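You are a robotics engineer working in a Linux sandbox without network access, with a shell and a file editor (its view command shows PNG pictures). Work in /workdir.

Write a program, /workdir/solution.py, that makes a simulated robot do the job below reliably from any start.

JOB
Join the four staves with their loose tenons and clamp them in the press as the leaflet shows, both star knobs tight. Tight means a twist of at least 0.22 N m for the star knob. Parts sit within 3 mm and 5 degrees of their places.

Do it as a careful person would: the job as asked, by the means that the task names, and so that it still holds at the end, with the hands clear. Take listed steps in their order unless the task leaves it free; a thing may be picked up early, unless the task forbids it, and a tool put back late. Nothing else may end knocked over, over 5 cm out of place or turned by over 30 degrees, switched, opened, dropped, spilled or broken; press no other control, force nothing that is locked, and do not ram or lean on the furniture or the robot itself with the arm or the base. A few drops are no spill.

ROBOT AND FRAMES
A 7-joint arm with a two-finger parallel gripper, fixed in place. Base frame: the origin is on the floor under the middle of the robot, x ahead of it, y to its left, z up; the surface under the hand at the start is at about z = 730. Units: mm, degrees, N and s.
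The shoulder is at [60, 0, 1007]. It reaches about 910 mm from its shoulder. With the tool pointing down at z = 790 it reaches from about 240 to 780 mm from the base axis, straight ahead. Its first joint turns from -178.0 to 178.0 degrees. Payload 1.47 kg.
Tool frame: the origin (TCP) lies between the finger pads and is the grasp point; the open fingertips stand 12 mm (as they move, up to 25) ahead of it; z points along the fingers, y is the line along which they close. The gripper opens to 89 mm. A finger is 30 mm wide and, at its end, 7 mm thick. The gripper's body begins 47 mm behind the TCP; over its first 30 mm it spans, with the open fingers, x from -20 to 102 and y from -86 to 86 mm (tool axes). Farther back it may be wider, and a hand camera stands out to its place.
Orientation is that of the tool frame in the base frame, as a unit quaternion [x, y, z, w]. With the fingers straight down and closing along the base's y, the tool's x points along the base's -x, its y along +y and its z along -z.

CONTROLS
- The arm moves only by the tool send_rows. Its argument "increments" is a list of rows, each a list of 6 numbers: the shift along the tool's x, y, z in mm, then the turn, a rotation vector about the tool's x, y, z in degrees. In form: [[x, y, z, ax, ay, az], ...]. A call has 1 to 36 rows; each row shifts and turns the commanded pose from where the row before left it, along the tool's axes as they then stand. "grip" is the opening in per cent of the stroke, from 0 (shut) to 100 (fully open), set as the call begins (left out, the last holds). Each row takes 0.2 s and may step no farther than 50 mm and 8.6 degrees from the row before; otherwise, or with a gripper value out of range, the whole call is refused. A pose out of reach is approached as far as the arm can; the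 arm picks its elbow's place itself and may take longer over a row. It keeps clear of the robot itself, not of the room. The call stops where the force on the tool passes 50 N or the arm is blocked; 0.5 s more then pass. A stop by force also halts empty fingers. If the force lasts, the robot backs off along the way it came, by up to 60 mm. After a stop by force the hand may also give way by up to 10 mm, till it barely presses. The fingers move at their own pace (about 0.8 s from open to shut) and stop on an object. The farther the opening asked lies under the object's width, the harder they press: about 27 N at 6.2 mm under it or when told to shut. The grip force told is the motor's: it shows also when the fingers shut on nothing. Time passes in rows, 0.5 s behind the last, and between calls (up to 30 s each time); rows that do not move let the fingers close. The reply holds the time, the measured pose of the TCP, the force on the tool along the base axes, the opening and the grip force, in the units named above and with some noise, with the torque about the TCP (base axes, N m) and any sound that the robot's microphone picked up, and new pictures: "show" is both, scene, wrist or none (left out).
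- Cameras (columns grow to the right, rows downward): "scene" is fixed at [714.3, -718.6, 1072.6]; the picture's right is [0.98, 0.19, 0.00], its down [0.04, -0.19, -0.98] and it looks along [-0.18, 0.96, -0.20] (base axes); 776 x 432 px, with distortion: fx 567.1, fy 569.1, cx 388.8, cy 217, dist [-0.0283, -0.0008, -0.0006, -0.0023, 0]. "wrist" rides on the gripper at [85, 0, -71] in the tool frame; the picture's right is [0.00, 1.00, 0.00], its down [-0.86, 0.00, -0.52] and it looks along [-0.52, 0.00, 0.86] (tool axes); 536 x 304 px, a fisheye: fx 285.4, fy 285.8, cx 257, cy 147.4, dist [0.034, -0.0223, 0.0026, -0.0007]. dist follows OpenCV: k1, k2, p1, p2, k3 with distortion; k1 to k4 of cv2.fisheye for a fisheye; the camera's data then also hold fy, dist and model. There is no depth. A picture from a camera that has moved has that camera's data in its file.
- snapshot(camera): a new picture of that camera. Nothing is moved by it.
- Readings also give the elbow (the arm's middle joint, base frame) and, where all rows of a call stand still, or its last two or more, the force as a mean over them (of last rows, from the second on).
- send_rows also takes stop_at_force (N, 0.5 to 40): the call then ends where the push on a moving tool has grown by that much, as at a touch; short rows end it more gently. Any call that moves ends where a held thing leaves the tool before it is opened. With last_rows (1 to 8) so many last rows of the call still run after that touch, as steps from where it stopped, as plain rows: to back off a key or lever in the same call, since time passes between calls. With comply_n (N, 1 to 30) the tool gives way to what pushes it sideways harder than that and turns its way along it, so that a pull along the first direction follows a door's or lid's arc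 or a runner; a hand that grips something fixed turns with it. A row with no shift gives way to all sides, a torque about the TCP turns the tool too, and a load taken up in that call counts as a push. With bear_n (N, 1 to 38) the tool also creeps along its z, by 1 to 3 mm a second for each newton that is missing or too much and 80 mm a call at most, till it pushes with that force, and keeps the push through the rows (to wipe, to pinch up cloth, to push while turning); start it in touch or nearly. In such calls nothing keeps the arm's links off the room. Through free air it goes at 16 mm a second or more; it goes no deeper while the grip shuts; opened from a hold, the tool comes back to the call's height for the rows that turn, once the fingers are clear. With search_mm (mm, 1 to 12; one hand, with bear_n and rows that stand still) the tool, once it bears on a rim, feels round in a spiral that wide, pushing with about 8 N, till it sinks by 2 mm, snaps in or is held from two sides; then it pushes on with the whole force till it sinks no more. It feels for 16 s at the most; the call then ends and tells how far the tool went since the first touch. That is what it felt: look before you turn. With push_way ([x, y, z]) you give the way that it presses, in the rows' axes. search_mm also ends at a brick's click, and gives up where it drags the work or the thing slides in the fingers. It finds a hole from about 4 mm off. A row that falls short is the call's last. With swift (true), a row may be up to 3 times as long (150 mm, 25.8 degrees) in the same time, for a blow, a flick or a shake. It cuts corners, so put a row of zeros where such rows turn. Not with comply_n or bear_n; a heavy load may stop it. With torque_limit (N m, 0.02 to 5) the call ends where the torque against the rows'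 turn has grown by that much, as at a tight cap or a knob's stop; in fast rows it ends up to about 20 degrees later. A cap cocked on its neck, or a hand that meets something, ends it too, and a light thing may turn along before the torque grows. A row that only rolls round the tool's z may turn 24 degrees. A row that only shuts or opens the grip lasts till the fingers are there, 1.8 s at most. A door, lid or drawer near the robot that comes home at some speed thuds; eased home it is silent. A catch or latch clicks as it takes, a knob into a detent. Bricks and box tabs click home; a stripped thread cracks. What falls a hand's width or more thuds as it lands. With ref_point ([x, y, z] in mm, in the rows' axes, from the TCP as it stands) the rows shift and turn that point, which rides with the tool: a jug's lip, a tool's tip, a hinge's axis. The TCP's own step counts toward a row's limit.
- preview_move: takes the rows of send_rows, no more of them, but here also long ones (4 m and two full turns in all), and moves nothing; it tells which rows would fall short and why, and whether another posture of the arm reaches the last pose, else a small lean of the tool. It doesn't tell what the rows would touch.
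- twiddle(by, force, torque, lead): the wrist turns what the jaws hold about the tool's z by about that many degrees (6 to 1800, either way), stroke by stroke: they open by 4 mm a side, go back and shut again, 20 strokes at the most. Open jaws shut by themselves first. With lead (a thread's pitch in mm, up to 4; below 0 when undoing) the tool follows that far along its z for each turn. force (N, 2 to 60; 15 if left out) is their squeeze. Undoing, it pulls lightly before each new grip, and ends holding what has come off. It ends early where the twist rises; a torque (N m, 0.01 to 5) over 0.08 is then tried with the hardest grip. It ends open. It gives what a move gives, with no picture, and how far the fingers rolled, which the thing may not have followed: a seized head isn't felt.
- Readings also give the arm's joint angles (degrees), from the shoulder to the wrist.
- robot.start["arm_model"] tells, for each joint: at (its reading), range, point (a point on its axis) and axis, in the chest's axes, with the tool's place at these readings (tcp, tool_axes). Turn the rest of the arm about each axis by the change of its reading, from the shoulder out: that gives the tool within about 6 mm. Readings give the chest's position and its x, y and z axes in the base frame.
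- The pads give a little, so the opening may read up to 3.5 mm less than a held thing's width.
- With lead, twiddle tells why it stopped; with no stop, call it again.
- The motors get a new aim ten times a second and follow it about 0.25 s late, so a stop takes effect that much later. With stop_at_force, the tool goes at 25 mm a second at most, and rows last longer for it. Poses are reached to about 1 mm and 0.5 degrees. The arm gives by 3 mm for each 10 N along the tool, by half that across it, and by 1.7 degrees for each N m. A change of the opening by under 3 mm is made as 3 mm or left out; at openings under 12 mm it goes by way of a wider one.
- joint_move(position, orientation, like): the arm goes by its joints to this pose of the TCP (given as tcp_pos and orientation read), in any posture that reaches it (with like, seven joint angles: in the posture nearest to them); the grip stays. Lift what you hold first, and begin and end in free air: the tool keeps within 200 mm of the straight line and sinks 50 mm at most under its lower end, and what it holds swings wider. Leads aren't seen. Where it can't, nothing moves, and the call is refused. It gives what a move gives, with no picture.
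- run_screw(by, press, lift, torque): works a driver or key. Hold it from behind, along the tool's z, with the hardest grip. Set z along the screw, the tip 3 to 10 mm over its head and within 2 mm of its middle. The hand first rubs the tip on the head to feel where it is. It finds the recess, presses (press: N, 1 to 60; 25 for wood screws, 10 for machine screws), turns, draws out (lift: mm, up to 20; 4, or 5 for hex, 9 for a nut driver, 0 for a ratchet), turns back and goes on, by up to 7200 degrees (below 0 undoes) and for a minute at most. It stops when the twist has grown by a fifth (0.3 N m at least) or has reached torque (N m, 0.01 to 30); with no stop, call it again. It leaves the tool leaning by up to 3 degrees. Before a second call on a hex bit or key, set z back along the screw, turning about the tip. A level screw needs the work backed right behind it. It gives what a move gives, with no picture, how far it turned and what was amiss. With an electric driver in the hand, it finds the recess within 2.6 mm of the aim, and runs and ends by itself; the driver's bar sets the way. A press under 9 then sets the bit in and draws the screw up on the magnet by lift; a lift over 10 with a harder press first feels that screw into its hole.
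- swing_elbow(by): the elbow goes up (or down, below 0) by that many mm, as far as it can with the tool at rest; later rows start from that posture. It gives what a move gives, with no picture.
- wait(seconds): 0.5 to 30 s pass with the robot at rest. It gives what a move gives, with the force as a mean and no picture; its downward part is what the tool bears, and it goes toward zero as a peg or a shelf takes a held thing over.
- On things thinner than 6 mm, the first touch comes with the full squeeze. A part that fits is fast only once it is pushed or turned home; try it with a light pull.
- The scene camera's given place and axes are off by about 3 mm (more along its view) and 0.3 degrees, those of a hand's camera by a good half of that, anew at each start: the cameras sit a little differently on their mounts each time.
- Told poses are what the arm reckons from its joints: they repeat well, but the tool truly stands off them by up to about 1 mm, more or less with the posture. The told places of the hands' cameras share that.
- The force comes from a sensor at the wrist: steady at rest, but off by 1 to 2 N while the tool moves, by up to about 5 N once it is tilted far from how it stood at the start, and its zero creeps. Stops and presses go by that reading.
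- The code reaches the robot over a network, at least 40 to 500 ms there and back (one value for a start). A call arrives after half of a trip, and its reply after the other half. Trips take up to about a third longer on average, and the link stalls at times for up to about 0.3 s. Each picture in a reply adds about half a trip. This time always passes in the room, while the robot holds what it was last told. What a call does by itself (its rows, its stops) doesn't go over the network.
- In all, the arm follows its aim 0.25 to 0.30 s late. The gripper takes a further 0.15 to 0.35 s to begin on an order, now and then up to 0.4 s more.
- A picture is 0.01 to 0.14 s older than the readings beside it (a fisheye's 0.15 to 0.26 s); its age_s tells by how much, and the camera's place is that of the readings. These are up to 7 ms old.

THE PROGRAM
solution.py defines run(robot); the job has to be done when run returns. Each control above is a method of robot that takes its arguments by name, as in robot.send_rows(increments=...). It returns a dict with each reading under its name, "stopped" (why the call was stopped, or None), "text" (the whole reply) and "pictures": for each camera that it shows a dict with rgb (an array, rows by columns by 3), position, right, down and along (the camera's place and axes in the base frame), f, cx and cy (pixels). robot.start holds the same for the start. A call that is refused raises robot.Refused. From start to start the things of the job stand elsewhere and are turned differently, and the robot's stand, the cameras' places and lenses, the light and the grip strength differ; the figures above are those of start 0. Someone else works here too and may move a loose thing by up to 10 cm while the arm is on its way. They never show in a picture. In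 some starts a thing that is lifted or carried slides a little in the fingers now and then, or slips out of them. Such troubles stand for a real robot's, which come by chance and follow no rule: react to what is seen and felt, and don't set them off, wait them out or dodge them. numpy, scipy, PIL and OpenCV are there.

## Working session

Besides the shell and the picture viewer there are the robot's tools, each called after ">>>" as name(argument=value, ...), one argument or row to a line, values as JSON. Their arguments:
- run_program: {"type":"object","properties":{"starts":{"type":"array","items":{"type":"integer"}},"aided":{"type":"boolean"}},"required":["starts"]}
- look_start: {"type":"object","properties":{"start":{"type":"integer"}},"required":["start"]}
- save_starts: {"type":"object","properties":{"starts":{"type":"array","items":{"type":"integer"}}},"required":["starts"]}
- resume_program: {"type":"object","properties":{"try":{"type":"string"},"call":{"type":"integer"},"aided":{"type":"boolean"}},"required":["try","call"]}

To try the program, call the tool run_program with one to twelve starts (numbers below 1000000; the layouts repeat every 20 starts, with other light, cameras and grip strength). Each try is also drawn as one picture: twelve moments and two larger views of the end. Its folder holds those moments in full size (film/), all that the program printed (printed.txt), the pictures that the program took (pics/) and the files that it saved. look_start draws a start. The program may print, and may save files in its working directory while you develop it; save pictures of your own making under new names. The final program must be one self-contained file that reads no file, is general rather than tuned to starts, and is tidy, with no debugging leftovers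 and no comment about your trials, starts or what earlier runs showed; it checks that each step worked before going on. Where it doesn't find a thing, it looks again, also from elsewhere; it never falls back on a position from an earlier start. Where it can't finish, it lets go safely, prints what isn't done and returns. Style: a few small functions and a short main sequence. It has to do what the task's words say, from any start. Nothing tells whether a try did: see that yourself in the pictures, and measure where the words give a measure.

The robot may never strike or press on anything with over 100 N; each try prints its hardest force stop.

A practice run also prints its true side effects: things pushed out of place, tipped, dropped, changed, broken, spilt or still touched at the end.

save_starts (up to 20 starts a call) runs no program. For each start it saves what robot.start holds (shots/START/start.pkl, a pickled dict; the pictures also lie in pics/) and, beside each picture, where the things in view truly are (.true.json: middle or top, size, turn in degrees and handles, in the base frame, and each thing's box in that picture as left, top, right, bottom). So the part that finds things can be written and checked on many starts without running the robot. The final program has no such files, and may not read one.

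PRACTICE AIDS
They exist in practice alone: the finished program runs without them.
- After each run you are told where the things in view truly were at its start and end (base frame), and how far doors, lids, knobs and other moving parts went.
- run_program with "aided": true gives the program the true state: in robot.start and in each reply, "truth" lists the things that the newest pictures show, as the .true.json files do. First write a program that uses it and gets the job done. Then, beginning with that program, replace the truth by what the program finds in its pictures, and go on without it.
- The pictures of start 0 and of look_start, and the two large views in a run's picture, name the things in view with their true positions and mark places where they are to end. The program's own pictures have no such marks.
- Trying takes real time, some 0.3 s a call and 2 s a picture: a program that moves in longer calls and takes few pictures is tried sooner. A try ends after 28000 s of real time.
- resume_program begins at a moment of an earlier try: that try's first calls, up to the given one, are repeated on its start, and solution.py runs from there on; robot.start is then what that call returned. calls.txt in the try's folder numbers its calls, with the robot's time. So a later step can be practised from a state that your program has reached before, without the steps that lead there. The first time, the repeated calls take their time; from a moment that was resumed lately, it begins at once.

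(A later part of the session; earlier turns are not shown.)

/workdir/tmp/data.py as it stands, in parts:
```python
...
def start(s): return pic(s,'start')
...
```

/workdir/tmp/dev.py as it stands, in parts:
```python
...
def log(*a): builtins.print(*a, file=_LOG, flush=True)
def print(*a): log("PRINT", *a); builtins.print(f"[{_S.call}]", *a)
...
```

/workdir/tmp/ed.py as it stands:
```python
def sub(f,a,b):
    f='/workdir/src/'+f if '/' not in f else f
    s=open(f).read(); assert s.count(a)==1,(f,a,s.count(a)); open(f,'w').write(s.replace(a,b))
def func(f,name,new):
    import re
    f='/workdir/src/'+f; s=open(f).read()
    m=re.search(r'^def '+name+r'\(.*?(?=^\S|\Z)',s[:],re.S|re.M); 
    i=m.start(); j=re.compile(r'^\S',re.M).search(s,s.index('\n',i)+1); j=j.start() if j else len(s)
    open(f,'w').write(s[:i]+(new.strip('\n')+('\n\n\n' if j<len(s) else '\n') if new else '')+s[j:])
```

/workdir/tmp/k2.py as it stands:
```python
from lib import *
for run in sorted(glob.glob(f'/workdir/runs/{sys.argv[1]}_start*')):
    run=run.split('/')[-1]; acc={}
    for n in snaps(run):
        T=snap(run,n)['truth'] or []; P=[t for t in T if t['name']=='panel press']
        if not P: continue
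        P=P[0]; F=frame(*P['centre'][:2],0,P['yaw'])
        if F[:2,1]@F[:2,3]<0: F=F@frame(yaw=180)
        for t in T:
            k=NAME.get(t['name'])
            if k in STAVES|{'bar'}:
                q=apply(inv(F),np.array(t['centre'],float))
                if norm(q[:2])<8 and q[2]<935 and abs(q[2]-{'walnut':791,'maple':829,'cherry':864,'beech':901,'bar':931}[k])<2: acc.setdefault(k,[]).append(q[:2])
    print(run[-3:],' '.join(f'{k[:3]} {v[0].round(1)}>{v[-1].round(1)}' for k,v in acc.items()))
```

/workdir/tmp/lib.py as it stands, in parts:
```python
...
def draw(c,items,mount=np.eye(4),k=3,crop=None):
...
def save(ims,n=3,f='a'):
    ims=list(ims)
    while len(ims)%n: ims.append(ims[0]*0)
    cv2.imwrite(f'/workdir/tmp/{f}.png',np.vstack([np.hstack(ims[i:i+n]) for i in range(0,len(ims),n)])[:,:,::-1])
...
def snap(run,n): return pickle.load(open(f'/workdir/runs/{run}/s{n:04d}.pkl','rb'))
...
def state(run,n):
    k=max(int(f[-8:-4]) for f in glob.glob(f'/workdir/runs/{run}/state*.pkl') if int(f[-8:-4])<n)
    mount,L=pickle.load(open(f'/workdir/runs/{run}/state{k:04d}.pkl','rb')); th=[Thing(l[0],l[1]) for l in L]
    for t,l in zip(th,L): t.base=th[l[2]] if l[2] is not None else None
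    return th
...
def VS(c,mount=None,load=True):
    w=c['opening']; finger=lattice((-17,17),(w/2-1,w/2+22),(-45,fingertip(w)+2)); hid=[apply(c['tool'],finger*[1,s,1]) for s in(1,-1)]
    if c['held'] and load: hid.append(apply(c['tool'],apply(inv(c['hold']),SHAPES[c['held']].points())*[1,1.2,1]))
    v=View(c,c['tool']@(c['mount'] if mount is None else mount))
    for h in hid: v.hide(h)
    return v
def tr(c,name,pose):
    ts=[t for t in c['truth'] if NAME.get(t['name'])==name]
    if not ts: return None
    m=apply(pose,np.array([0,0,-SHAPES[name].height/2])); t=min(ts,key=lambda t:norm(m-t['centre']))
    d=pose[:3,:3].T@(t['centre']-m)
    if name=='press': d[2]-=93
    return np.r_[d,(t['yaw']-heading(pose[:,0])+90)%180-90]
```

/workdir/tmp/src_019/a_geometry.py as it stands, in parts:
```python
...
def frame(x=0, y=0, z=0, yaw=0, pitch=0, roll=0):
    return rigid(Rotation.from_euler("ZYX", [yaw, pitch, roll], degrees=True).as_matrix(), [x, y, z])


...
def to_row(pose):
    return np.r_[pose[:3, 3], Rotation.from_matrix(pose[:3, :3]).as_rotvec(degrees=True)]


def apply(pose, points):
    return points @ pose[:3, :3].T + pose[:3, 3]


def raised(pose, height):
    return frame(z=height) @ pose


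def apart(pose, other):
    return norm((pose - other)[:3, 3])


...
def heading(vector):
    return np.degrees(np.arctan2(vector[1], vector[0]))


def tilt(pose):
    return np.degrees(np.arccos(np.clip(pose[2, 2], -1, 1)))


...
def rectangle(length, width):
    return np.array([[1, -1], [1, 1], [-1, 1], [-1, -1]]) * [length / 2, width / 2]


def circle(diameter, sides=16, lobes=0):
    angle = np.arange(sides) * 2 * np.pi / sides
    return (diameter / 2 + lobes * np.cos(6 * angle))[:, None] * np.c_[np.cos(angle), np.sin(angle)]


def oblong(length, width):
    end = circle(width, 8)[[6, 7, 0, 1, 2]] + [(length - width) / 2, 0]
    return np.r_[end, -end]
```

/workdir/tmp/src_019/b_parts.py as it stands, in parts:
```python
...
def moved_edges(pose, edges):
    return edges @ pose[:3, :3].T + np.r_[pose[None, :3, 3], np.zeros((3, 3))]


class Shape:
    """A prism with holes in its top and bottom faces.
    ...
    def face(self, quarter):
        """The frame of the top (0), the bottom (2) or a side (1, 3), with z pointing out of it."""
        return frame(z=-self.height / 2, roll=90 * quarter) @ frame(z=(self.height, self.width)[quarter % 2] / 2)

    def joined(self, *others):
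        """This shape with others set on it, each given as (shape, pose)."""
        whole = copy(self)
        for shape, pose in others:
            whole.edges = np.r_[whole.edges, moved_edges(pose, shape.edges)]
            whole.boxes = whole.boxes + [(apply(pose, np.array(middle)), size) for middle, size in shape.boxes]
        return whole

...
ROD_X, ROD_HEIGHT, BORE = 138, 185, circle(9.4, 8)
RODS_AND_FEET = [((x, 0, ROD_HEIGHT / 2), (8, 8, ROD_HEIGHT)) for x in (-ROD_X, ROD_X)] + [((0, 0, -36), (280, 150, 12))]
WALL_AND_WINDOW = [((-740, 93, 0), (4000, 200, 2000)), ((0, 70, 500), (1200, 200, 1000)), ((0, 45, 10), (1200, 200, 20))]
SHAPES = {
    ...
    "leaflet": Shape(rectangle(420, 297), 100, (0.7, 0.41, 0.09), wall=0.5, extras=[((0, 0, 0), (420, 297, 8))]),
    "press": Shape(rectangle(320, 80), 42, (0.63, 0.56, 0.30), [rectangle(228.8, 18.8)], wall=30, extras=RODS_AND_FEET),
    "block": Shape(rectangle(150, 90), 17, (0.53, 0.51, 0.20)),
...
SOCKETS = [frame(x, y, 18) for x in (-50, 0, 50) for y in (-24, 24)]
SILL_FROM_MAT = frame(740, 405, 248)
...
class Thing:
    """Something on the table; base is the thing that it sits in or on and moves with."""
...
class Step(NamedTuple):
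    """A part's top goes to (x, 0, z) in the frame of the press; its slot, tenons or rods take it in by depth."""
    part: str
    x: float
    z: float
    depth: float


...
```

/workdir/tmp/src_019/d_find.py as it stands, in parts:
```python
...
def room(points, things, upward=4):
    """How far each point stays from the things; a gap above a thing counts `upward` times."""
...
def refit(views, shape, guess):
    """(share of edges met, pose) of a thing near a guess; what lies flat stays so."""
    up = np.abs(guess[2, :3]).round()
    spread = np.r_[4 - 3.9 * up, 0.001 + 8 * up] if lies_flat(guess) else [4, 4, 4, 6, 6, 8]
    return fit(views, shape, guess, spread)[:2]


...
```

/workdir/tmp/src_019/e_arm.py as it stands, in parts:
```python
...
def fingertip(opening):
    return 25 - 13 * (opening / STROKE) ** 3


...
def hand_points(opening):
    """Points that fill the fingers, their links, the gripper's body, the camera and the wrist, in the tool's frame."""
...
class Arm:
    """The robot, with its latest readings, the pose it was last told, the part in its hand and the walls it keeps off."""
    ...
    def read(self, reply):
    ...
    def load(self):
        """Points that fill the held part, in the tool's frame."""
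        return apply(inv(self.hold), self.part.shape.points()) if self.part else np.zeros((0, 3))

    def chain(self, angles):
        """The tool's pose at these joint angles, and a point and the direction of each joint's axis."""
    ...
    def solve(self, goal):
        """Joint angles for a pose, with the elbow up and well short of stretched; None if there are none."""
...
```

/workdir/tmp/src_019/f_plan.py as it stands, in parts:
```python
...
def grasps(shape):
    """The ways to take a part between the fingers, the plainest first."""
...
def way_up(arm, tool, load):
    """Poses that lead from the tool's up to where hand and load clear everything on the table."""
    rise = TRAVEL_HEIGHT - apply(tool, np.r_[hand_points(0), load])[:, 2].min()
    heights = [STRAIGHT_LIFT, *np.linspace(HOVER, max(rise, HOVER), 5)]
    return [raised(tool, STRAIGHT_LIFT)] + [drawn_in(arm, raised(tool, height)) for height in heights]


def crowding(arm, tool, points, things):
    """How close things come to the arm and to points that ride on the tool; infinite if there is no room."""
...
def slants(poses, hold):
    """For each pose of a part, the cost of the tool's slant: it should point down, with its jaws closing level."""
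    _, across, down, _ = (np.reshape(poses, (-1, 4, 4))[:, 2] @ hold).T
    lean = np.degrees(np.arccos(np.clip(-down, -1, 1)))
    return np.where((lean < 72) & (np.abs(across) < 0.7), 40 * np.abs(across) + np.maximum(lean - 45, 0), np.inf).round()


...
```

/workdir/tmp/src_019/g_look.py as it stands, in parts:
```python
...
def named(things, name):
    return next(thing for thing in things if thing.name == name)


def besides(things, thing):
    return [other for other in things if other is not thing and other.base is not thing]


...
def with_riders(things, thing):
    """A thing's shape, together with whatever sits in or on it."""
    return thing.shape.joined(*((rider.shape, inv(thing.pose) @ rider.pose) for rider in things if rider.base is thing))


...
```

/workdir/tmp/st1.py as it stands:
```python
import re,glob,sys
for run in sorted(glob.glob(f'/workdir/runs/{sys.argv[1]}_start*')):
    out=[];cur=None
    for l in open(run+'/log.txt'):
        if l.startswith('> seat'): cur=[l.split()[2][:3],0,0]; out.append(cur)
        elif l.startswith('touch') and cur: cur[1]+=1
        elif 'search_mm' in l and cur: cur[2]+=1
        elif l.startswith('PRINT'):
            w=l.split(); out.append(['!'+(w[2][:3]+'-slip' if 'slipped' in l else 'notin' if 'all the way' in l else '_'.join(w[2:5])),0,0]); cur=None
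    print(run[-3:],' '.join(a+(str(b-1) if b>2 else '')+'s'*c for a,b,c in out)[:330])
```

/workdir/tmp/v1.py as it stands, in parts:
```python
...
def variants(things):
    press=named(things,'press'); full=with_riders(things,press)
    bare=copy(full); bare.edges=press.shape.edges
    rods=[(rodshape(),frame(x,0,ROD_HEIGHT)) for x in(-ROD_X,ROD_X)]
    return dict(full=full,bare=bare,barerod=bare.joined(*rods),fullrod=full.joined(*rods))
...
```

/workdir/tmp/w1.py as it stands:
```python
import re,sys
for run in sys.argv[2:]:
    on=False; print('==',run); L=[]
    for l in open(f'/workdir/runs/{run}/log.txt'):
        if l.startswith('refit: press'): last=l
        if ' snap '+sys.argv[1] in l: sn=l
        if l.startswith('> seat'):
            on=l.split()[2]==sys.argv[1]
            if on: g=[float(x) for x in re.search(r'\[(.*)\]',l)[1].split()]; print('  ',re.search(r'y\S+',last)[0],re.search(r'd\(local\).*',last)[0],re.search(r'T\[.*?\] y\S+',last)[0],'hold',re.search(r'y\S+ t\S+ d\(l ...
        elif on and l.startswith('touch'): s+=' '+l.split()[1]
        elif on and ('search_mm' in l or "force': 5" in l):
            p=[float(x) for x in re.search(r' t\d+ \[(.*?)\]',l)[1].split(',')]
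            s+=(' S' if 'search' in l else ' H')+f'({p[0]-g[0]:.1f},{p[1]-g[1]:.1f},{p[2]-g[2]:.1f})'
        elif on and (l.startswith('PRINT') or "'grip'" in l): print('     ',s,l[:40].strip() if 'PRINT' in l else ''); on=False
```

```bash
cd /workdir/tmp; cat > v3.py <<'E'
from v1 import *
R=pickle.load(open('v1.pkl','rb'))
for r in R:
    if any(norm(v[:2]-[.3,.5])>2.2 or abs(v[2])>.7 for v in r[4].values()): print(r[0][-3:],*r[1:4],*(f'{k} {v.round(1)}' for k,v in r[4].items() if k!='fullrod'))
ims=[]
for run,n in (('019_start311',250),('019_start311',254),('019_start318',765),('019_start300',636)):
    c=snap(run,n); th=state(run,n); sh=variants(th)['barerod']; p=refit([VS(c)],sh,named(th,'press').pose)[1]
    ims.append(draw(c,[(sh,p)],c['mount'],k=2)[:,200:900])
save(ims,2)
E
python v3.py
```

```text
300 145 walnut 0 full [ 2.1  2.1 -0.3  0.9] bare [ 2.1  2.1 -0.3  0.9] barerod [ 2.1  2.1 -0.3  0.8]
300 188 tenon 0 full [ 1.9  2.4 -0.2  0.8] bare [ 1.8  2.3 -0.2  0.9] barerod [ 1.9  2.3 -0.2  0.7]
300 224 tenon 1 full [ 2.5  1.4 -0.3  0.8] bare [ 1.6  1.2 -0.3  0.4] barerod [ 1.6  1.2 -0.3  0.4]
300 282 tenon 0 full [ 2.4  1.3 -0.4  0.8] bare [ 1.7  1.1 -0.4  0.8] barerod [ 1.8  1.1 -0.5  0.7]
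300 286 tenon 1 full [ 2.3  1.8 -0.1  0.8] bare [ 1.7  1.5 -0.3  0.6] barerod [ 1.7  1.5 -0.3  0.6]
300 346 cherry 0 full [ 2.   2.3 -0.4  0.7] bare [ 2.   2.4 -0.4  0.8] barerod [ 2.   2.5 -0.3  0.7]
300 376 tenon 0 full [ 2.5  1.7 -0.6  0.7] bare [ 1.4  1.2 -0.4  0.8] barerod [ 1.3  1.1 -0.5  0.7]
300 380 tenon 1 full [ 2.8  1.  -0.5  0.5] bare [ 1.7  0.9 -0.3  0.8] barerod [ 3.   1.  -0.2  0.5]
300 408 tenon 0 full [ 2.6  1.4 -0.5  0.7] bare [ 1.6  0.8 -0.4  0.8] barerod [ 1.5  0.7 -0.5  0.7]
300 412 tenon 1 full [ 2.9  3.  -0.7  0.8] bare [ 2.4  2.1 -0.3  0.9] barerod [ 2.4  2.1 -0.3  0.9]
300 441 beech 0 full [ 2.4  3.3 -0.3  0.7] bare [ 1.7  2.7 -0.4  0.8] barerod [ 1.7  2.7 -0.3  0.7]
300 471 bar 0 full [ 1.8  2.2 -0.7  0.7] bare [ 1.6  1.7 -0.3  0.7] barerod [ 1.7  1.7 -0.4  0.6]
300 589 knob 0 full [ 2.7  2.5 -0.7  0.7] bare [ 1.5  2.  -0.2  0.8] barerod [ 1.9  2.  -0.1  0.7]
300 593 knob 1 full [ 1.5  1.8 -0.8  0.6] bare [ 1.2  1.2 -0.3  0.6] barerod [ 0.8  1.2 -0.3  0.6]
300 632 knob 0 full [ 2.7  2.6 -0.6  0.7] bare [ 1.9  2.1 -0.3  0.8] barerod [ 2.   2.2 -0.2  0.7]
305 355 tenon 0 full [ 2.7  0.4 -0.7  0.7] bare [ 1.7 -0.2 -0.3  0.8] barerod [ 1.4 -0.2 -0.4  0.7]
305 558 spacer 0 full [ 2.5  0.7 -0.8  0.7] bare [ 0.2  0.  -0.5  0.8] barerod [ 0.4  0.  -0.4  0.6]
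306 337 tenon 1 full [ 2.1 -0.2  0.   0.5] bare [ 5.5 -0.1 -0.   0.6] barerod [-0.2 -0.2  0.   0.5]
311 113 tenon 0 full [-4.3  0.4 -0.2  0.5] bare [-4.5  0.4 -0.2  0.7] barerod [ 1.2  0.5 -0.2  0.5]
311 117 tenon 1 full [-2.7 -0.5 -0.2  0.7] bare [-0.3 -0.5 -0.3  0.4] barerod [-0.3 -0.5 -0.3  0.4]
311 146 tenon 0 full [-3.2 -0.4 -0.2  0.5] bare [-1.1 -0.4 -0.3  0.8] barerod [-0.9 -0.4 -0.3  0.7]
311 150 tenon 1 full [-4.4 -0.1 -0.2  0.4] bare [-2.8 -0.1 -0.2  0.4] barerod [-2.8 -0.1 -0.2  0.4]
311 180 maple 0 full [-2.5 -0.4 -0.3  0.5] bare [-0.1 -0.4 -0.3  0.8] barerod [-0.4 -0.4 -0.4  0.7]
311 214 tenon 0 full [-1.5 -1.7 -1.3  0.5] bare [-0.2  0.  -0.2  0.7] barerod [-0.6 -0.  -0.2  0.6]
311 218 tenon 1 full [-2.1 -0.5 -0.3  0.5] bare [-2.5 -0.5 -0.2  0.6] barerod [-2.5 -0.5 -0.2  0.6]
311 250 tenon 0 full [-0.6 -2.1 -1.3  0.5] bare [-0.3 -0.4 -0.1  0.7] barerod [-0.5 -0.3 -0.2  0.6]
313 328 tenon 0 full [2.9 0.8 0.3 0.7] bare [1.  0.4 0.2 0.8] barerod [1.1 0.4 0.3 0.6]
313 332 tenon 1 full [2.9 0.4 0.3 0.5] bare [0.9 0.1 0.2 0.8] barerod [0.5 0.1 0.1 0.6]
315 439 spacer 1 full [1.2 1.2 0.2 0.6] bare [0.4 4.7 2.  0.6] barerod [0.3 4.6 1.9 0.4]
315 559 knob 1 full [ 1.1  2.3 -0.8  0.6] bare [-0.3  0.   0.1  0.8] barerod [-0.1  0.1  0.1  0.7]
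318 670 bar 0 full [-0.9  2.5  0.2  0.7] bare [-0.7  2.3  0.1  0.7] barerod [-0.7  2.3  0.2  0.6]
318 765 spacer 1 full [-0.4 -1.1  0.9  0.5] bare [-0.1 -0.3  0.3  0.6] barerod [-0.1 -0.2  0.3  0.6]
318 840 knob 1 full [-0.4  2.7 -1.1  0.6] bare [-0.6  0.8  0.1  0.8] barerod [-0.6  0.8  0.1  0.7]
```

View /workdir/tmp/a.png

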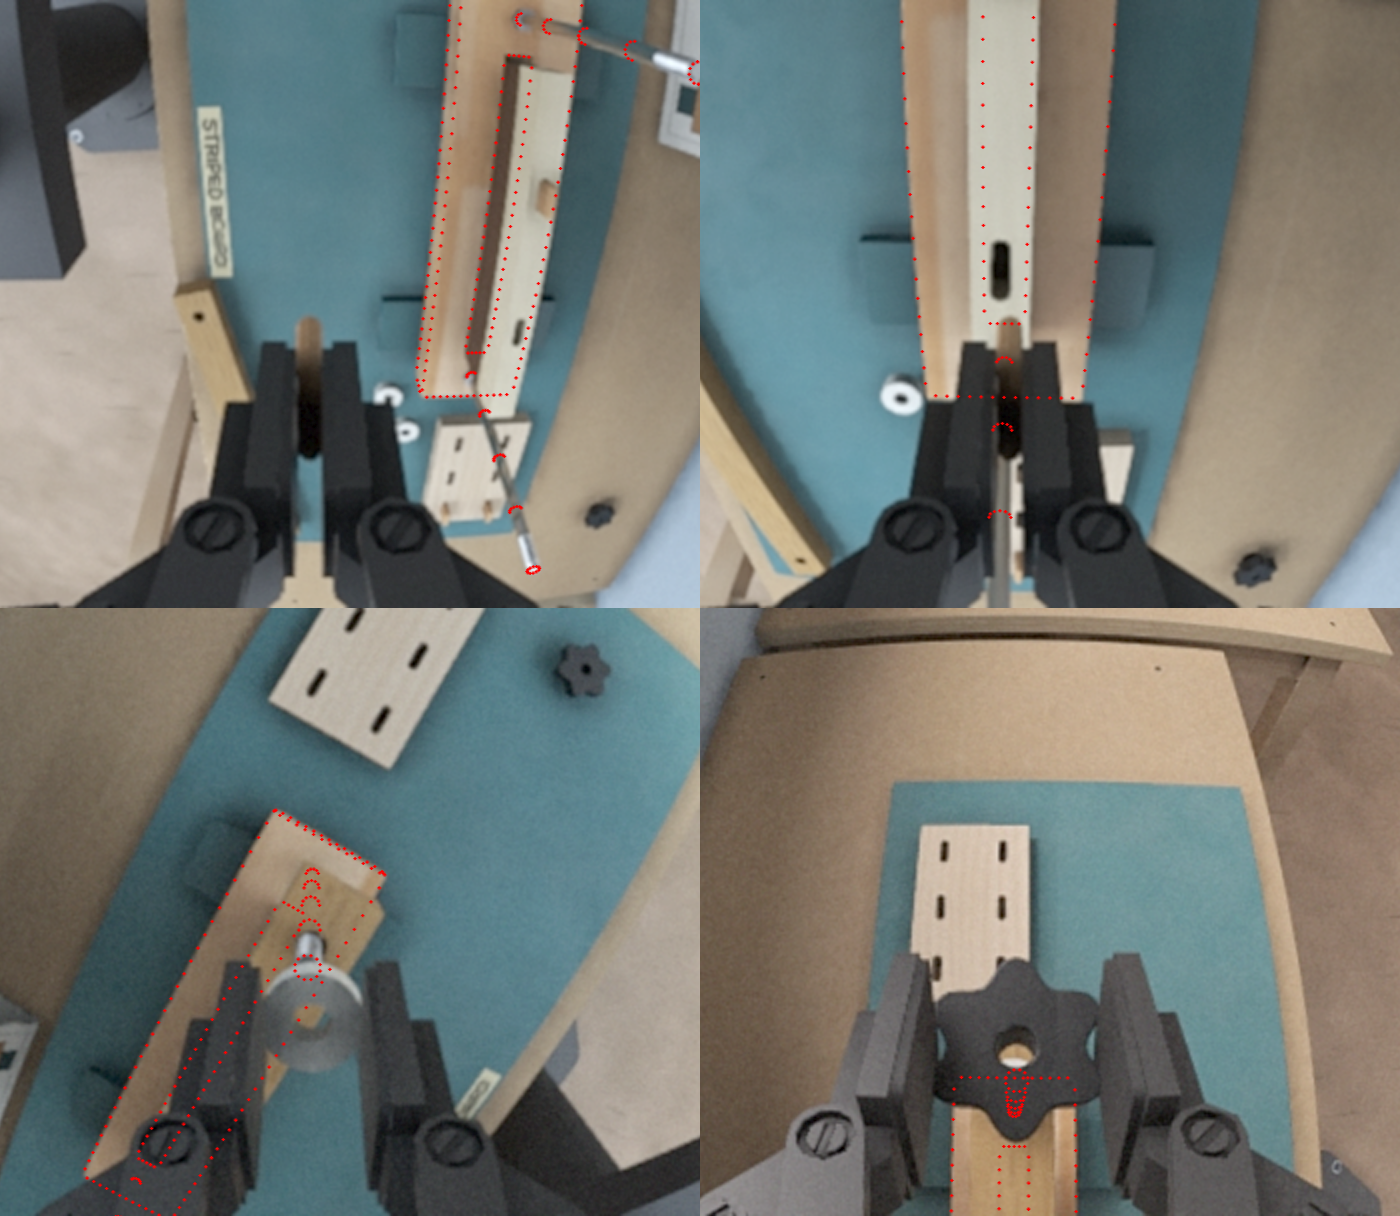

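```bash
cd /workdir/tmp
cat > p6.py <<'E'
from p1 import *
def setup(run,n):
    r=R(); r.start=pickle.load(open(f'/workdir/runs/{run}/start.pkl','rb')); arm=Arm(r)
    things=state(run,n); arm.walls=[Thing('sill',things[0].pose@SILL_FROM_MAT)]
    return arm,things
def why(arm,things,part,lim=60):
    others=besides(things,part); out=[]
    for g in grasps(part.shape):
        hold=g.face@g.hold; tool=part.pose@hold
        if slants(part.pose,hold)[0]==np.inf: continue
        a=arm.solve(tool); P=apply(tool,hand_points(g.opening))
        if a is None: continue
        line=f'lean {180-tilt(g.hold):.0f} dir {heading(tool[:,2]):.0f} c{g.cost:.0f} s{slants(part.pose,hold)[0]} z{P[:,2].min():.0f} J4 {round(a[3])} J7 {round(a[6])} wall {room(P,arm.walls,1).min():.0f} things {room(P,others).min():.0f} c{crowding(arm,tool,hand_points(g.opening),others):.0f}'
        for w in way_up(arm,tool,np.zeros((0,3))): line+=f' | {apart(w,raised(tool,(w-tool)[2,3])):.0f} {crowding(arm,w,hand_points(g.opening),others):.0f}'
        out.append(line)
    print('\n'.join(out[:lim]))
if __name__=='__main__':
    arm,things=setup('019_start319',410); part=[t for t in things if t.name=='spacer']; part=max(part,key=lambda t:t.pose[0,3]); print(part.pose[:3,3],[(t.name,t.pose[:3,3]) for t in things if t.name in('block','knob','leaflet')])
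    why(arm,things,part,30)
E
python p6.py
```

```text
[894.49 209.22 739.71] [('leaflet', array([514.15, 633.59, 865.07])), ('block', array([774.19, 130.75, 756.78])), ('knob', array([773.37, -57.77, 762.7 ])), ('knob', array([656.67,  55.71, 762.7 ]))]
lean 45 dir 15 c11 s0.0 z733 J4 44 J7 -4 wall 87 things 14 cinf | 0 inf | 0 inf | 0 inf | 0 0 | 0 0 | 0 1 | 20 0
lean 45 dir 15 c15 s0.0 z733 J4 44 J7 -4 wall 87 things 12 cinf | 0 inf | 0 inf | 0 inf | 0 0 | 0 0 | 0 1 | 20 0
lean 65 dir -15 c16 s20.0 z733 J4 40 J7 110 wall 108 things 2 cinf | 0 inf | 0 inf | 0 inf | 0 inf | 20 0 | 20 0 | 0 0
lean 65 dir 15 c16 s20.0 z733 J4 51 J7 4 wall 119 things 0 cinf | 0 inf | 0 inf | 0 inf | 0 inf | 0 0 | 20 0 | 0 0
lean 65 dir 45 c16 s20.0 z733 J4 37 J7 -108 wall 129 things 0 cinf | 0 2 | 0 2 | 0 1 | 0 0 | 0 0 | 0 0 | 0 0
lean 45 dir 15 c17 s0.0 z736 J4 45 J7 -4 wall 86 things 23 cinf | 0 inf | 0 inf | 0 inf | 0 0 | 0 0 | 0 1 | 20 0
lean 65 dir -15 c20 s20.0 z732 J4 40 J7 110 wall 108 things 2 cinf | 0 inf | 0 inf | 0 inf | 0 inf | 20 0 | 20 0 | 0 0
lean 65 dir 15 c20 s20.0 z732 J4 51 J7 4 wall 119 things 0 cinf | 0 inf | 0 inf | 0 inf | 0 inf | 0 0 | 20 0 | 0 0
lean 65 dir 45 c20 s20.0 z732 J4 37 J7 -108 wall 129 things 0 cinf | 0 2 | 0 2 | 0 1 | 0 0 | 0 0 | 0 0 | 0 0
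lean 45 dir 15 c21 s0.0 z735 J4 45 J7 -4 wall 86 things 21 cinf | 0 inf | 0 inf | 0 inf | 0 0 | 0 0 | 0 1 | 20 0
lean 65 dir -15 c22 s20.0 z735 J4 40 J7 110 wall 107 things 3 cinf | 0 inf | 0 inf | 0 inf | 0 inf | 20 0 | 20 0 | 0 0
lean 65 dir 15 c22 s20.0 z735 J4 51 J7 4 wall 118 things 0 cinf | 0 inf | 0 inf | 0 inf | 0 inf | 0 0 | 20 0 | 0 0
lean 65 dir 45 c22 s20.0 z735 J4 38 J7 -108 wall 127 things 0 cinf | 0 2 | 0 2 | 0 1 | 0 0 | 0 0 | 0 0 | 0 0
lean 65 dir -15 c26 s20.0 z735 J4 40 J7 110 wall 107 things 3 cinf | 0 inf | 0 inf | 0 inf | 0 inf | 20 0 | 20 0 | 0 0
lean 65 dir 15 c26 s20.0 z735 J4 51 J7 4 wall 118 things 0 cinf | 0 inf | 0 inf | 0 inf | 0 inf | 0 0 | 20 0 | 0 0
lean 65 dir 45 c26 s20.0 z735 J4 38 J7 -108 wall 127 things 0 cinf | 0 2 | 0 2 | 0 1 | 0 0 | 0 0 | 0 0 | 0 0
```

```bash
cd /workdir/tmp; cat > p7.py <<'E'
from p6 import *
arm,things=setup('019_start319',410); part=max([t for t in things if t.name=='spacer'],key=lambda t:t.pose[0,3]); others=besides(things,part)
for lean in (30,35,40,45,50,55,60):
  for d in (-30,-15,0,15,30,45):
    g=[g for g in grasps(part.shape) if abs(180-tilt(g.hold)-45)<1][0]
    beyond=max(15-lean/3,4-lean/9); hold=frame(beyond,0,-7.5)@frame(pitch=180+lean)@frame(15,0,-fingertip(24))
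    tool=frame(*part.pose[:3,3],d+180)@hold; a=arm.solve(tool)
    if a is None: continue
    J=arm.chain(a)[1]; limbs=np.r_[np.linspace(J[3],J[5],8),np.linspace(J[6],apply(tool,np.array([0,0,-247])),4)]
    r=[(room(limbs,[t],1).min(),t.name,room(limbs,[t],1).argmin()) for t in others]
    print(lean,round(heading(tool[:,2])),'J',a.round(),'limb',[(round(x),n,i) for x,n,i in sorted(r)[:3]],'hand',room(apply(tool,hand_points(46)),others).min().round(),J[3].round(),J[5].round(),J[6].round())
E
python p7.py; cd ..; python - <<'E'
import cv2,numpy as np,glob
fs=sorted(glob.glob('runs/019_start300/film/*'));print(len(fs),cv2.imread(fs[0]).shape,fs[:3])
E
```

```text
45 0 J [ 15.  82.   0.  38. -33.  19.  42.] limb [(47, 'bar', np.int64(6)), (64, 'press', np.int64(7)), (82, 'beech', np.int64(6))] hand 14.0 [348.  74. 998.] [673. 159. 895.] [782. 209. 866.]
45 15 J [14. 80.  0. 44.  3. 11. -4.] limb [(57, 'bar', np.int64(6)), (65, 'press', np.int64(7)), (87, 'beech', np.int64(6))] hand 14.0 [ 349.   73. 1009.] [666. 153. 881.] [785. 180. 866.]
45 30 J [ 13.  82.   0.  37.  35.  21. -45.] limb [(57, 'bar', np.int64(6)), (77, 'press', np.int64(6)), (94, 'beech', np.int64(6))] hand 14.0 [349.  68. 995.] [678. 146. 897.] [797. 153. 866.]
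50 0 J [ 13.  80.   0.  42. -50.  13.  58.] limb [(34, 'bar', np.int64(11)), (56, 'press', np.int64(11)), (78, 'beech', np.int64(11))] hand 14.0 [ 350.   68. 1005.] [672. 145. 888.] [772. 209. 856.]
50 15 J [15. 79.  0. 49.  7.  2. -8.] limb [(59, 'press', np.int64(7)), (67, 'bar', np.int64(6)), (83, 'cherry', np.int64(7))] hand 14.0 [ 348.   75. 1011.] [655. 156. 861.] [776. 178. 856.]
50 30 J [ 14.  80.   0.  41.  52.  15. -61.] limb [(50, 'bar', np.int64(6)), (64, 'press', np.int64(7)), (84, 'beech', np.int64(6))] hand 14.0 [ 348.   74. 1004.] [670. 157. 890.] [788. 148. 856.]
55 0 J [ 12.  80.   0.  42. -72.  11.  79.] limb [(27, 'bar', np.int64(11)), (41, 'press', np.int64(11)), (65, 'beech', np.int64(11))] hand 8.0 [ 351.   64. 1005.] [674. 135. 888.] [762. 209. 845.]
55 30 J [ 15.  80.   0.  42.  72.  13. -81.] limb [(45, 'bar', np.int64(6)), (56, 'press', np.int64(7)), (76, 'beech', np.int64(6))] hand 12.0 [ 347.   78. 1006.] [667. 165. 890.] [780. 143. 845.]
60 -15 J [ 18.  82.   0.  38. -81.  28.  98.] limb [(29, 'bar', np.int64(6)), (31, 'press', np.int64(7)), (49, 'beech', np.int64(6))] hand 10.0 [343.  91. 994.] [663. 193. 890.] [758. 246. 832.]
60 0 J [ 12.  80.   0.  41. -94.  11. 100.] limb [(28, 'press', np.int64(11)), (39, 'bar', np.int64(11)), (53, 'cherry', np.int64(11))] hand 0.0 [ 351.   63. 1005.] [676. 134. 893.] [753. 209. 832.]
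60 15 J [ 13.  82.   0.  52.  -7. -14.   6.] limb [(55, 'press', np.int64(7)), (66, 'bar', np.int64(11)), (74, 'knob', np.int64(7))] hand 0.0 [350.  67. 998.] [642. 134. 816.] [758. 173. 833.]
60 30 J [  15.   80.    0.   41.   93.   13. -101.] limb [(43, 'bar', np.int64(6)), (56, 'press', np.int64(7)), (76, 'block', np.int64(8))] hand 0.0 [ 347.   78. 1006.] [668. 165. 893.] [772. 139. 832.]
12 (400, 640, 3) ['runs/019_start300/film/00_0s.png', 'runs/019_start300/film/01_41s.png', 'runs/019_start300/film/02_120s.png']
```

View /workdir/runs/019_start319/film.png

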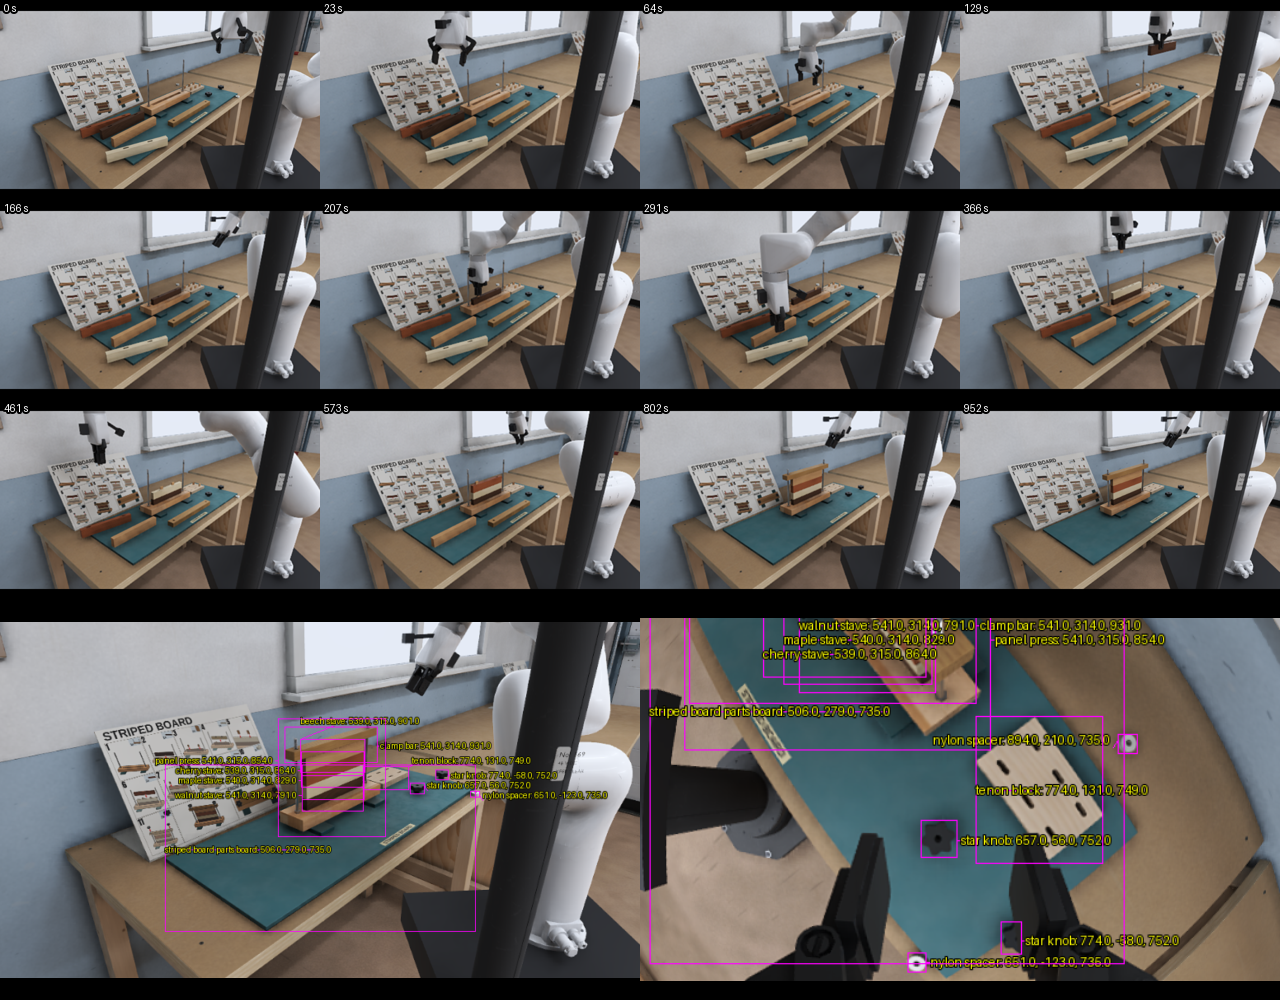

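```bash
cd /workdir/tmp; cat > e1.py <<'E'
from ed import *
# --- parts
sub('b_parts.py','''    def joined(self, *others):
        """This shape with others set on it, each given as (shape, pose)."""
        whole = copy(self)
        for shape, pose in others:
            whole.edges = np.r_[whole.edges, moved_edges(pose, shape.edges)]
''','''    def joined(self, *others, outlined=True):
        """This shape with others set on it, each given as (shape, pose). If not outlined, they only block the view."""
        whole = copy(self)
        for shape, pose in others:
            whole.edges = np.r_[whole.edges, moved_edges(pose, shape.edges)] if outlined else whole.edges
''')
sub('b_parts.py','''RODS_AND_FEET = [((x, 0, ROD_HEIGHT / 2), (8, 8, ROD_HEIGHT)) for x in (-ROD_X, ROD_X)] + [((0, 0, -36), (280, 150, 12))]
''','''RODS = [(Shape(circle(8, 12), ROD_HEIGHT, (0, 0, 0)), frame(x, 0, ROD_HEIGHT)) for x in (-ROD_X, ROD_X)]
FEET = [((x, 0, -36), (50, 150, 12)) for x in (-110, 110)]
''')
sub('b_parts.py','wall=30, extras=RODS_AND_FEET),','wall=30, extras=FEET).joined(*RODS),')
sub('b_parts.py','''    """A part's top goes to (x, 0, z) in the frame of the press; its slot, tenons or rods take it in by depth."""
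    part: str
''','''    """A part's top goes to (x, 0, z) in the frame of a landmark; its slot, tenons or rods take it in by depth."""
    part: str
    landmark: str
''')
s=open('/workdir/src/b_parts.py').read(); i=s.index('JOB = [')
open('/workdir/src/b_parts.py','w').write(s[:i]+'''JOB = [
    Step("walnut", "press", 0, 30, 12), Step("tenon", "walnut", -70, 15, 15), Step("tenon", "walnut", 70, 15, 15),
    Step("maple", "press", 0, 64, 15), Step("tenon", "maple", -45, 15, 15), Step("tenon", "maple", 45, 15, 15),
    Step("cherry", "press", 0, 100, 15), Step("tenon", "cherry", -80, 15, 15), Step("tenon", "cherry", 80, 15, 15),
    Step("beech", "press", 0, 138, 15),
    Step("bar", "press", 0, 160, 47),
    Step("spacer", "press", -ROD_X, 170, 25), Step("spacer", "press", ROD_X, 170, 25),
    Step("knob", "press", -ROD_X, 201, 7.5), Step("knob", "press", ROD_X, 201, 7.5),
]
''')
E
python e1.py; cat > v4.py <<'E'
from v1 import *
def one(run):
    cv2.setNumThreads(1); res=[]; L=open(f'/workdir/runs/{run}/log.txt').read().split('\n')
    for i,l in enumerate(L):
        if l.startswith('refit: block'):
            ns=[int(m[1]) for x in L[max(0,i-4):i] if (m:=re.match(r' +(\d+) snap',x))]
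            if not ns: continue
            n=ns[-1]; c=snap(run,n); things=state(run,n); b=named(things,'block'); full=with_riders(things,b); bare=copy(full); bare.edges=b.shape.edges
            holes=Shape(rectangle(150,90),17,(0,0,0),[oblong(20.6,6.6)+s[:2,3] for s in SOCKETS]); holes.boxes=full.boxes
            r=[]
            for sh in (full,bare,holes):
                met,p=refit([VS(c)],sh,b.pose); r.append(np.r_[tr(c,'block',p) if tr(c,'block',p) is not None else [np.nan]*4,met,to_row(inv(b.pose)@p)[:2]])
            res.append((c['tool'][2,3]<950,np.array(r)))
    return res
runs=[r.split('/')[-1] for r in sorted(glob.glob('/workdir/runs/019_start*'))]
with Pool(2) as P: R=sum(P.map(one,runs),[])
for close in (0,1):
    a=np.array([r for c,r in R if c==close]); print(close,len(a)); print(np.nanmean(a,0)); print(np.nanstd(a,0)); print('min met',a[:,:,4].min(0),'diff to full',(a[:,:,5:]-a[:,:1,5:]).std(0).ravel())
E
python v4.py
```

```text
0 66
[[ 0.29  0.16  0.06 -0.04  0.68 -0.15  0.01]
 [ 0.27  0.16  0.06 -0.05  0.88 -0.13  0.01]
 [ 0.28  0.34  0.06 -0.02  0.82 -0.14 -0.17]]
[[0.63 0.69 0.47 0.2  0.07 0.54 0.52]
 [0.62 0.69 0.47 0.18 0.06 0.53 0.52]
 [0.63 0.7  0.47 0.18 0.06 0.54 0.52]]
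min met [0.55 0.74 0.69] diff to full [0.   0.   0.05 0.11 0.07 0.16]
1 66
[[ 0.14  0.17  0.06 -0.06  0.62 -0.    0.  ]
 [ 0.17  0.18  0.06 -0.05  0.86 -0.03 -0.  ]
 [ 0.18  0.18  0.06 -0.06  0.73 -0.04 -0.01]]
[[0.77 0.55 0.47 0.22 0.07 0.54 0.29]
 [0.77 0.55 0.47 0.2  0.05 0.55 0.28]
 [0.78 0.53 0.47 0.2  0.05 0.53 0.29]]
min met [0.44 0.74 0.58] diff to full [0.   0.   0.08 0.07 0.17 0.09]
```

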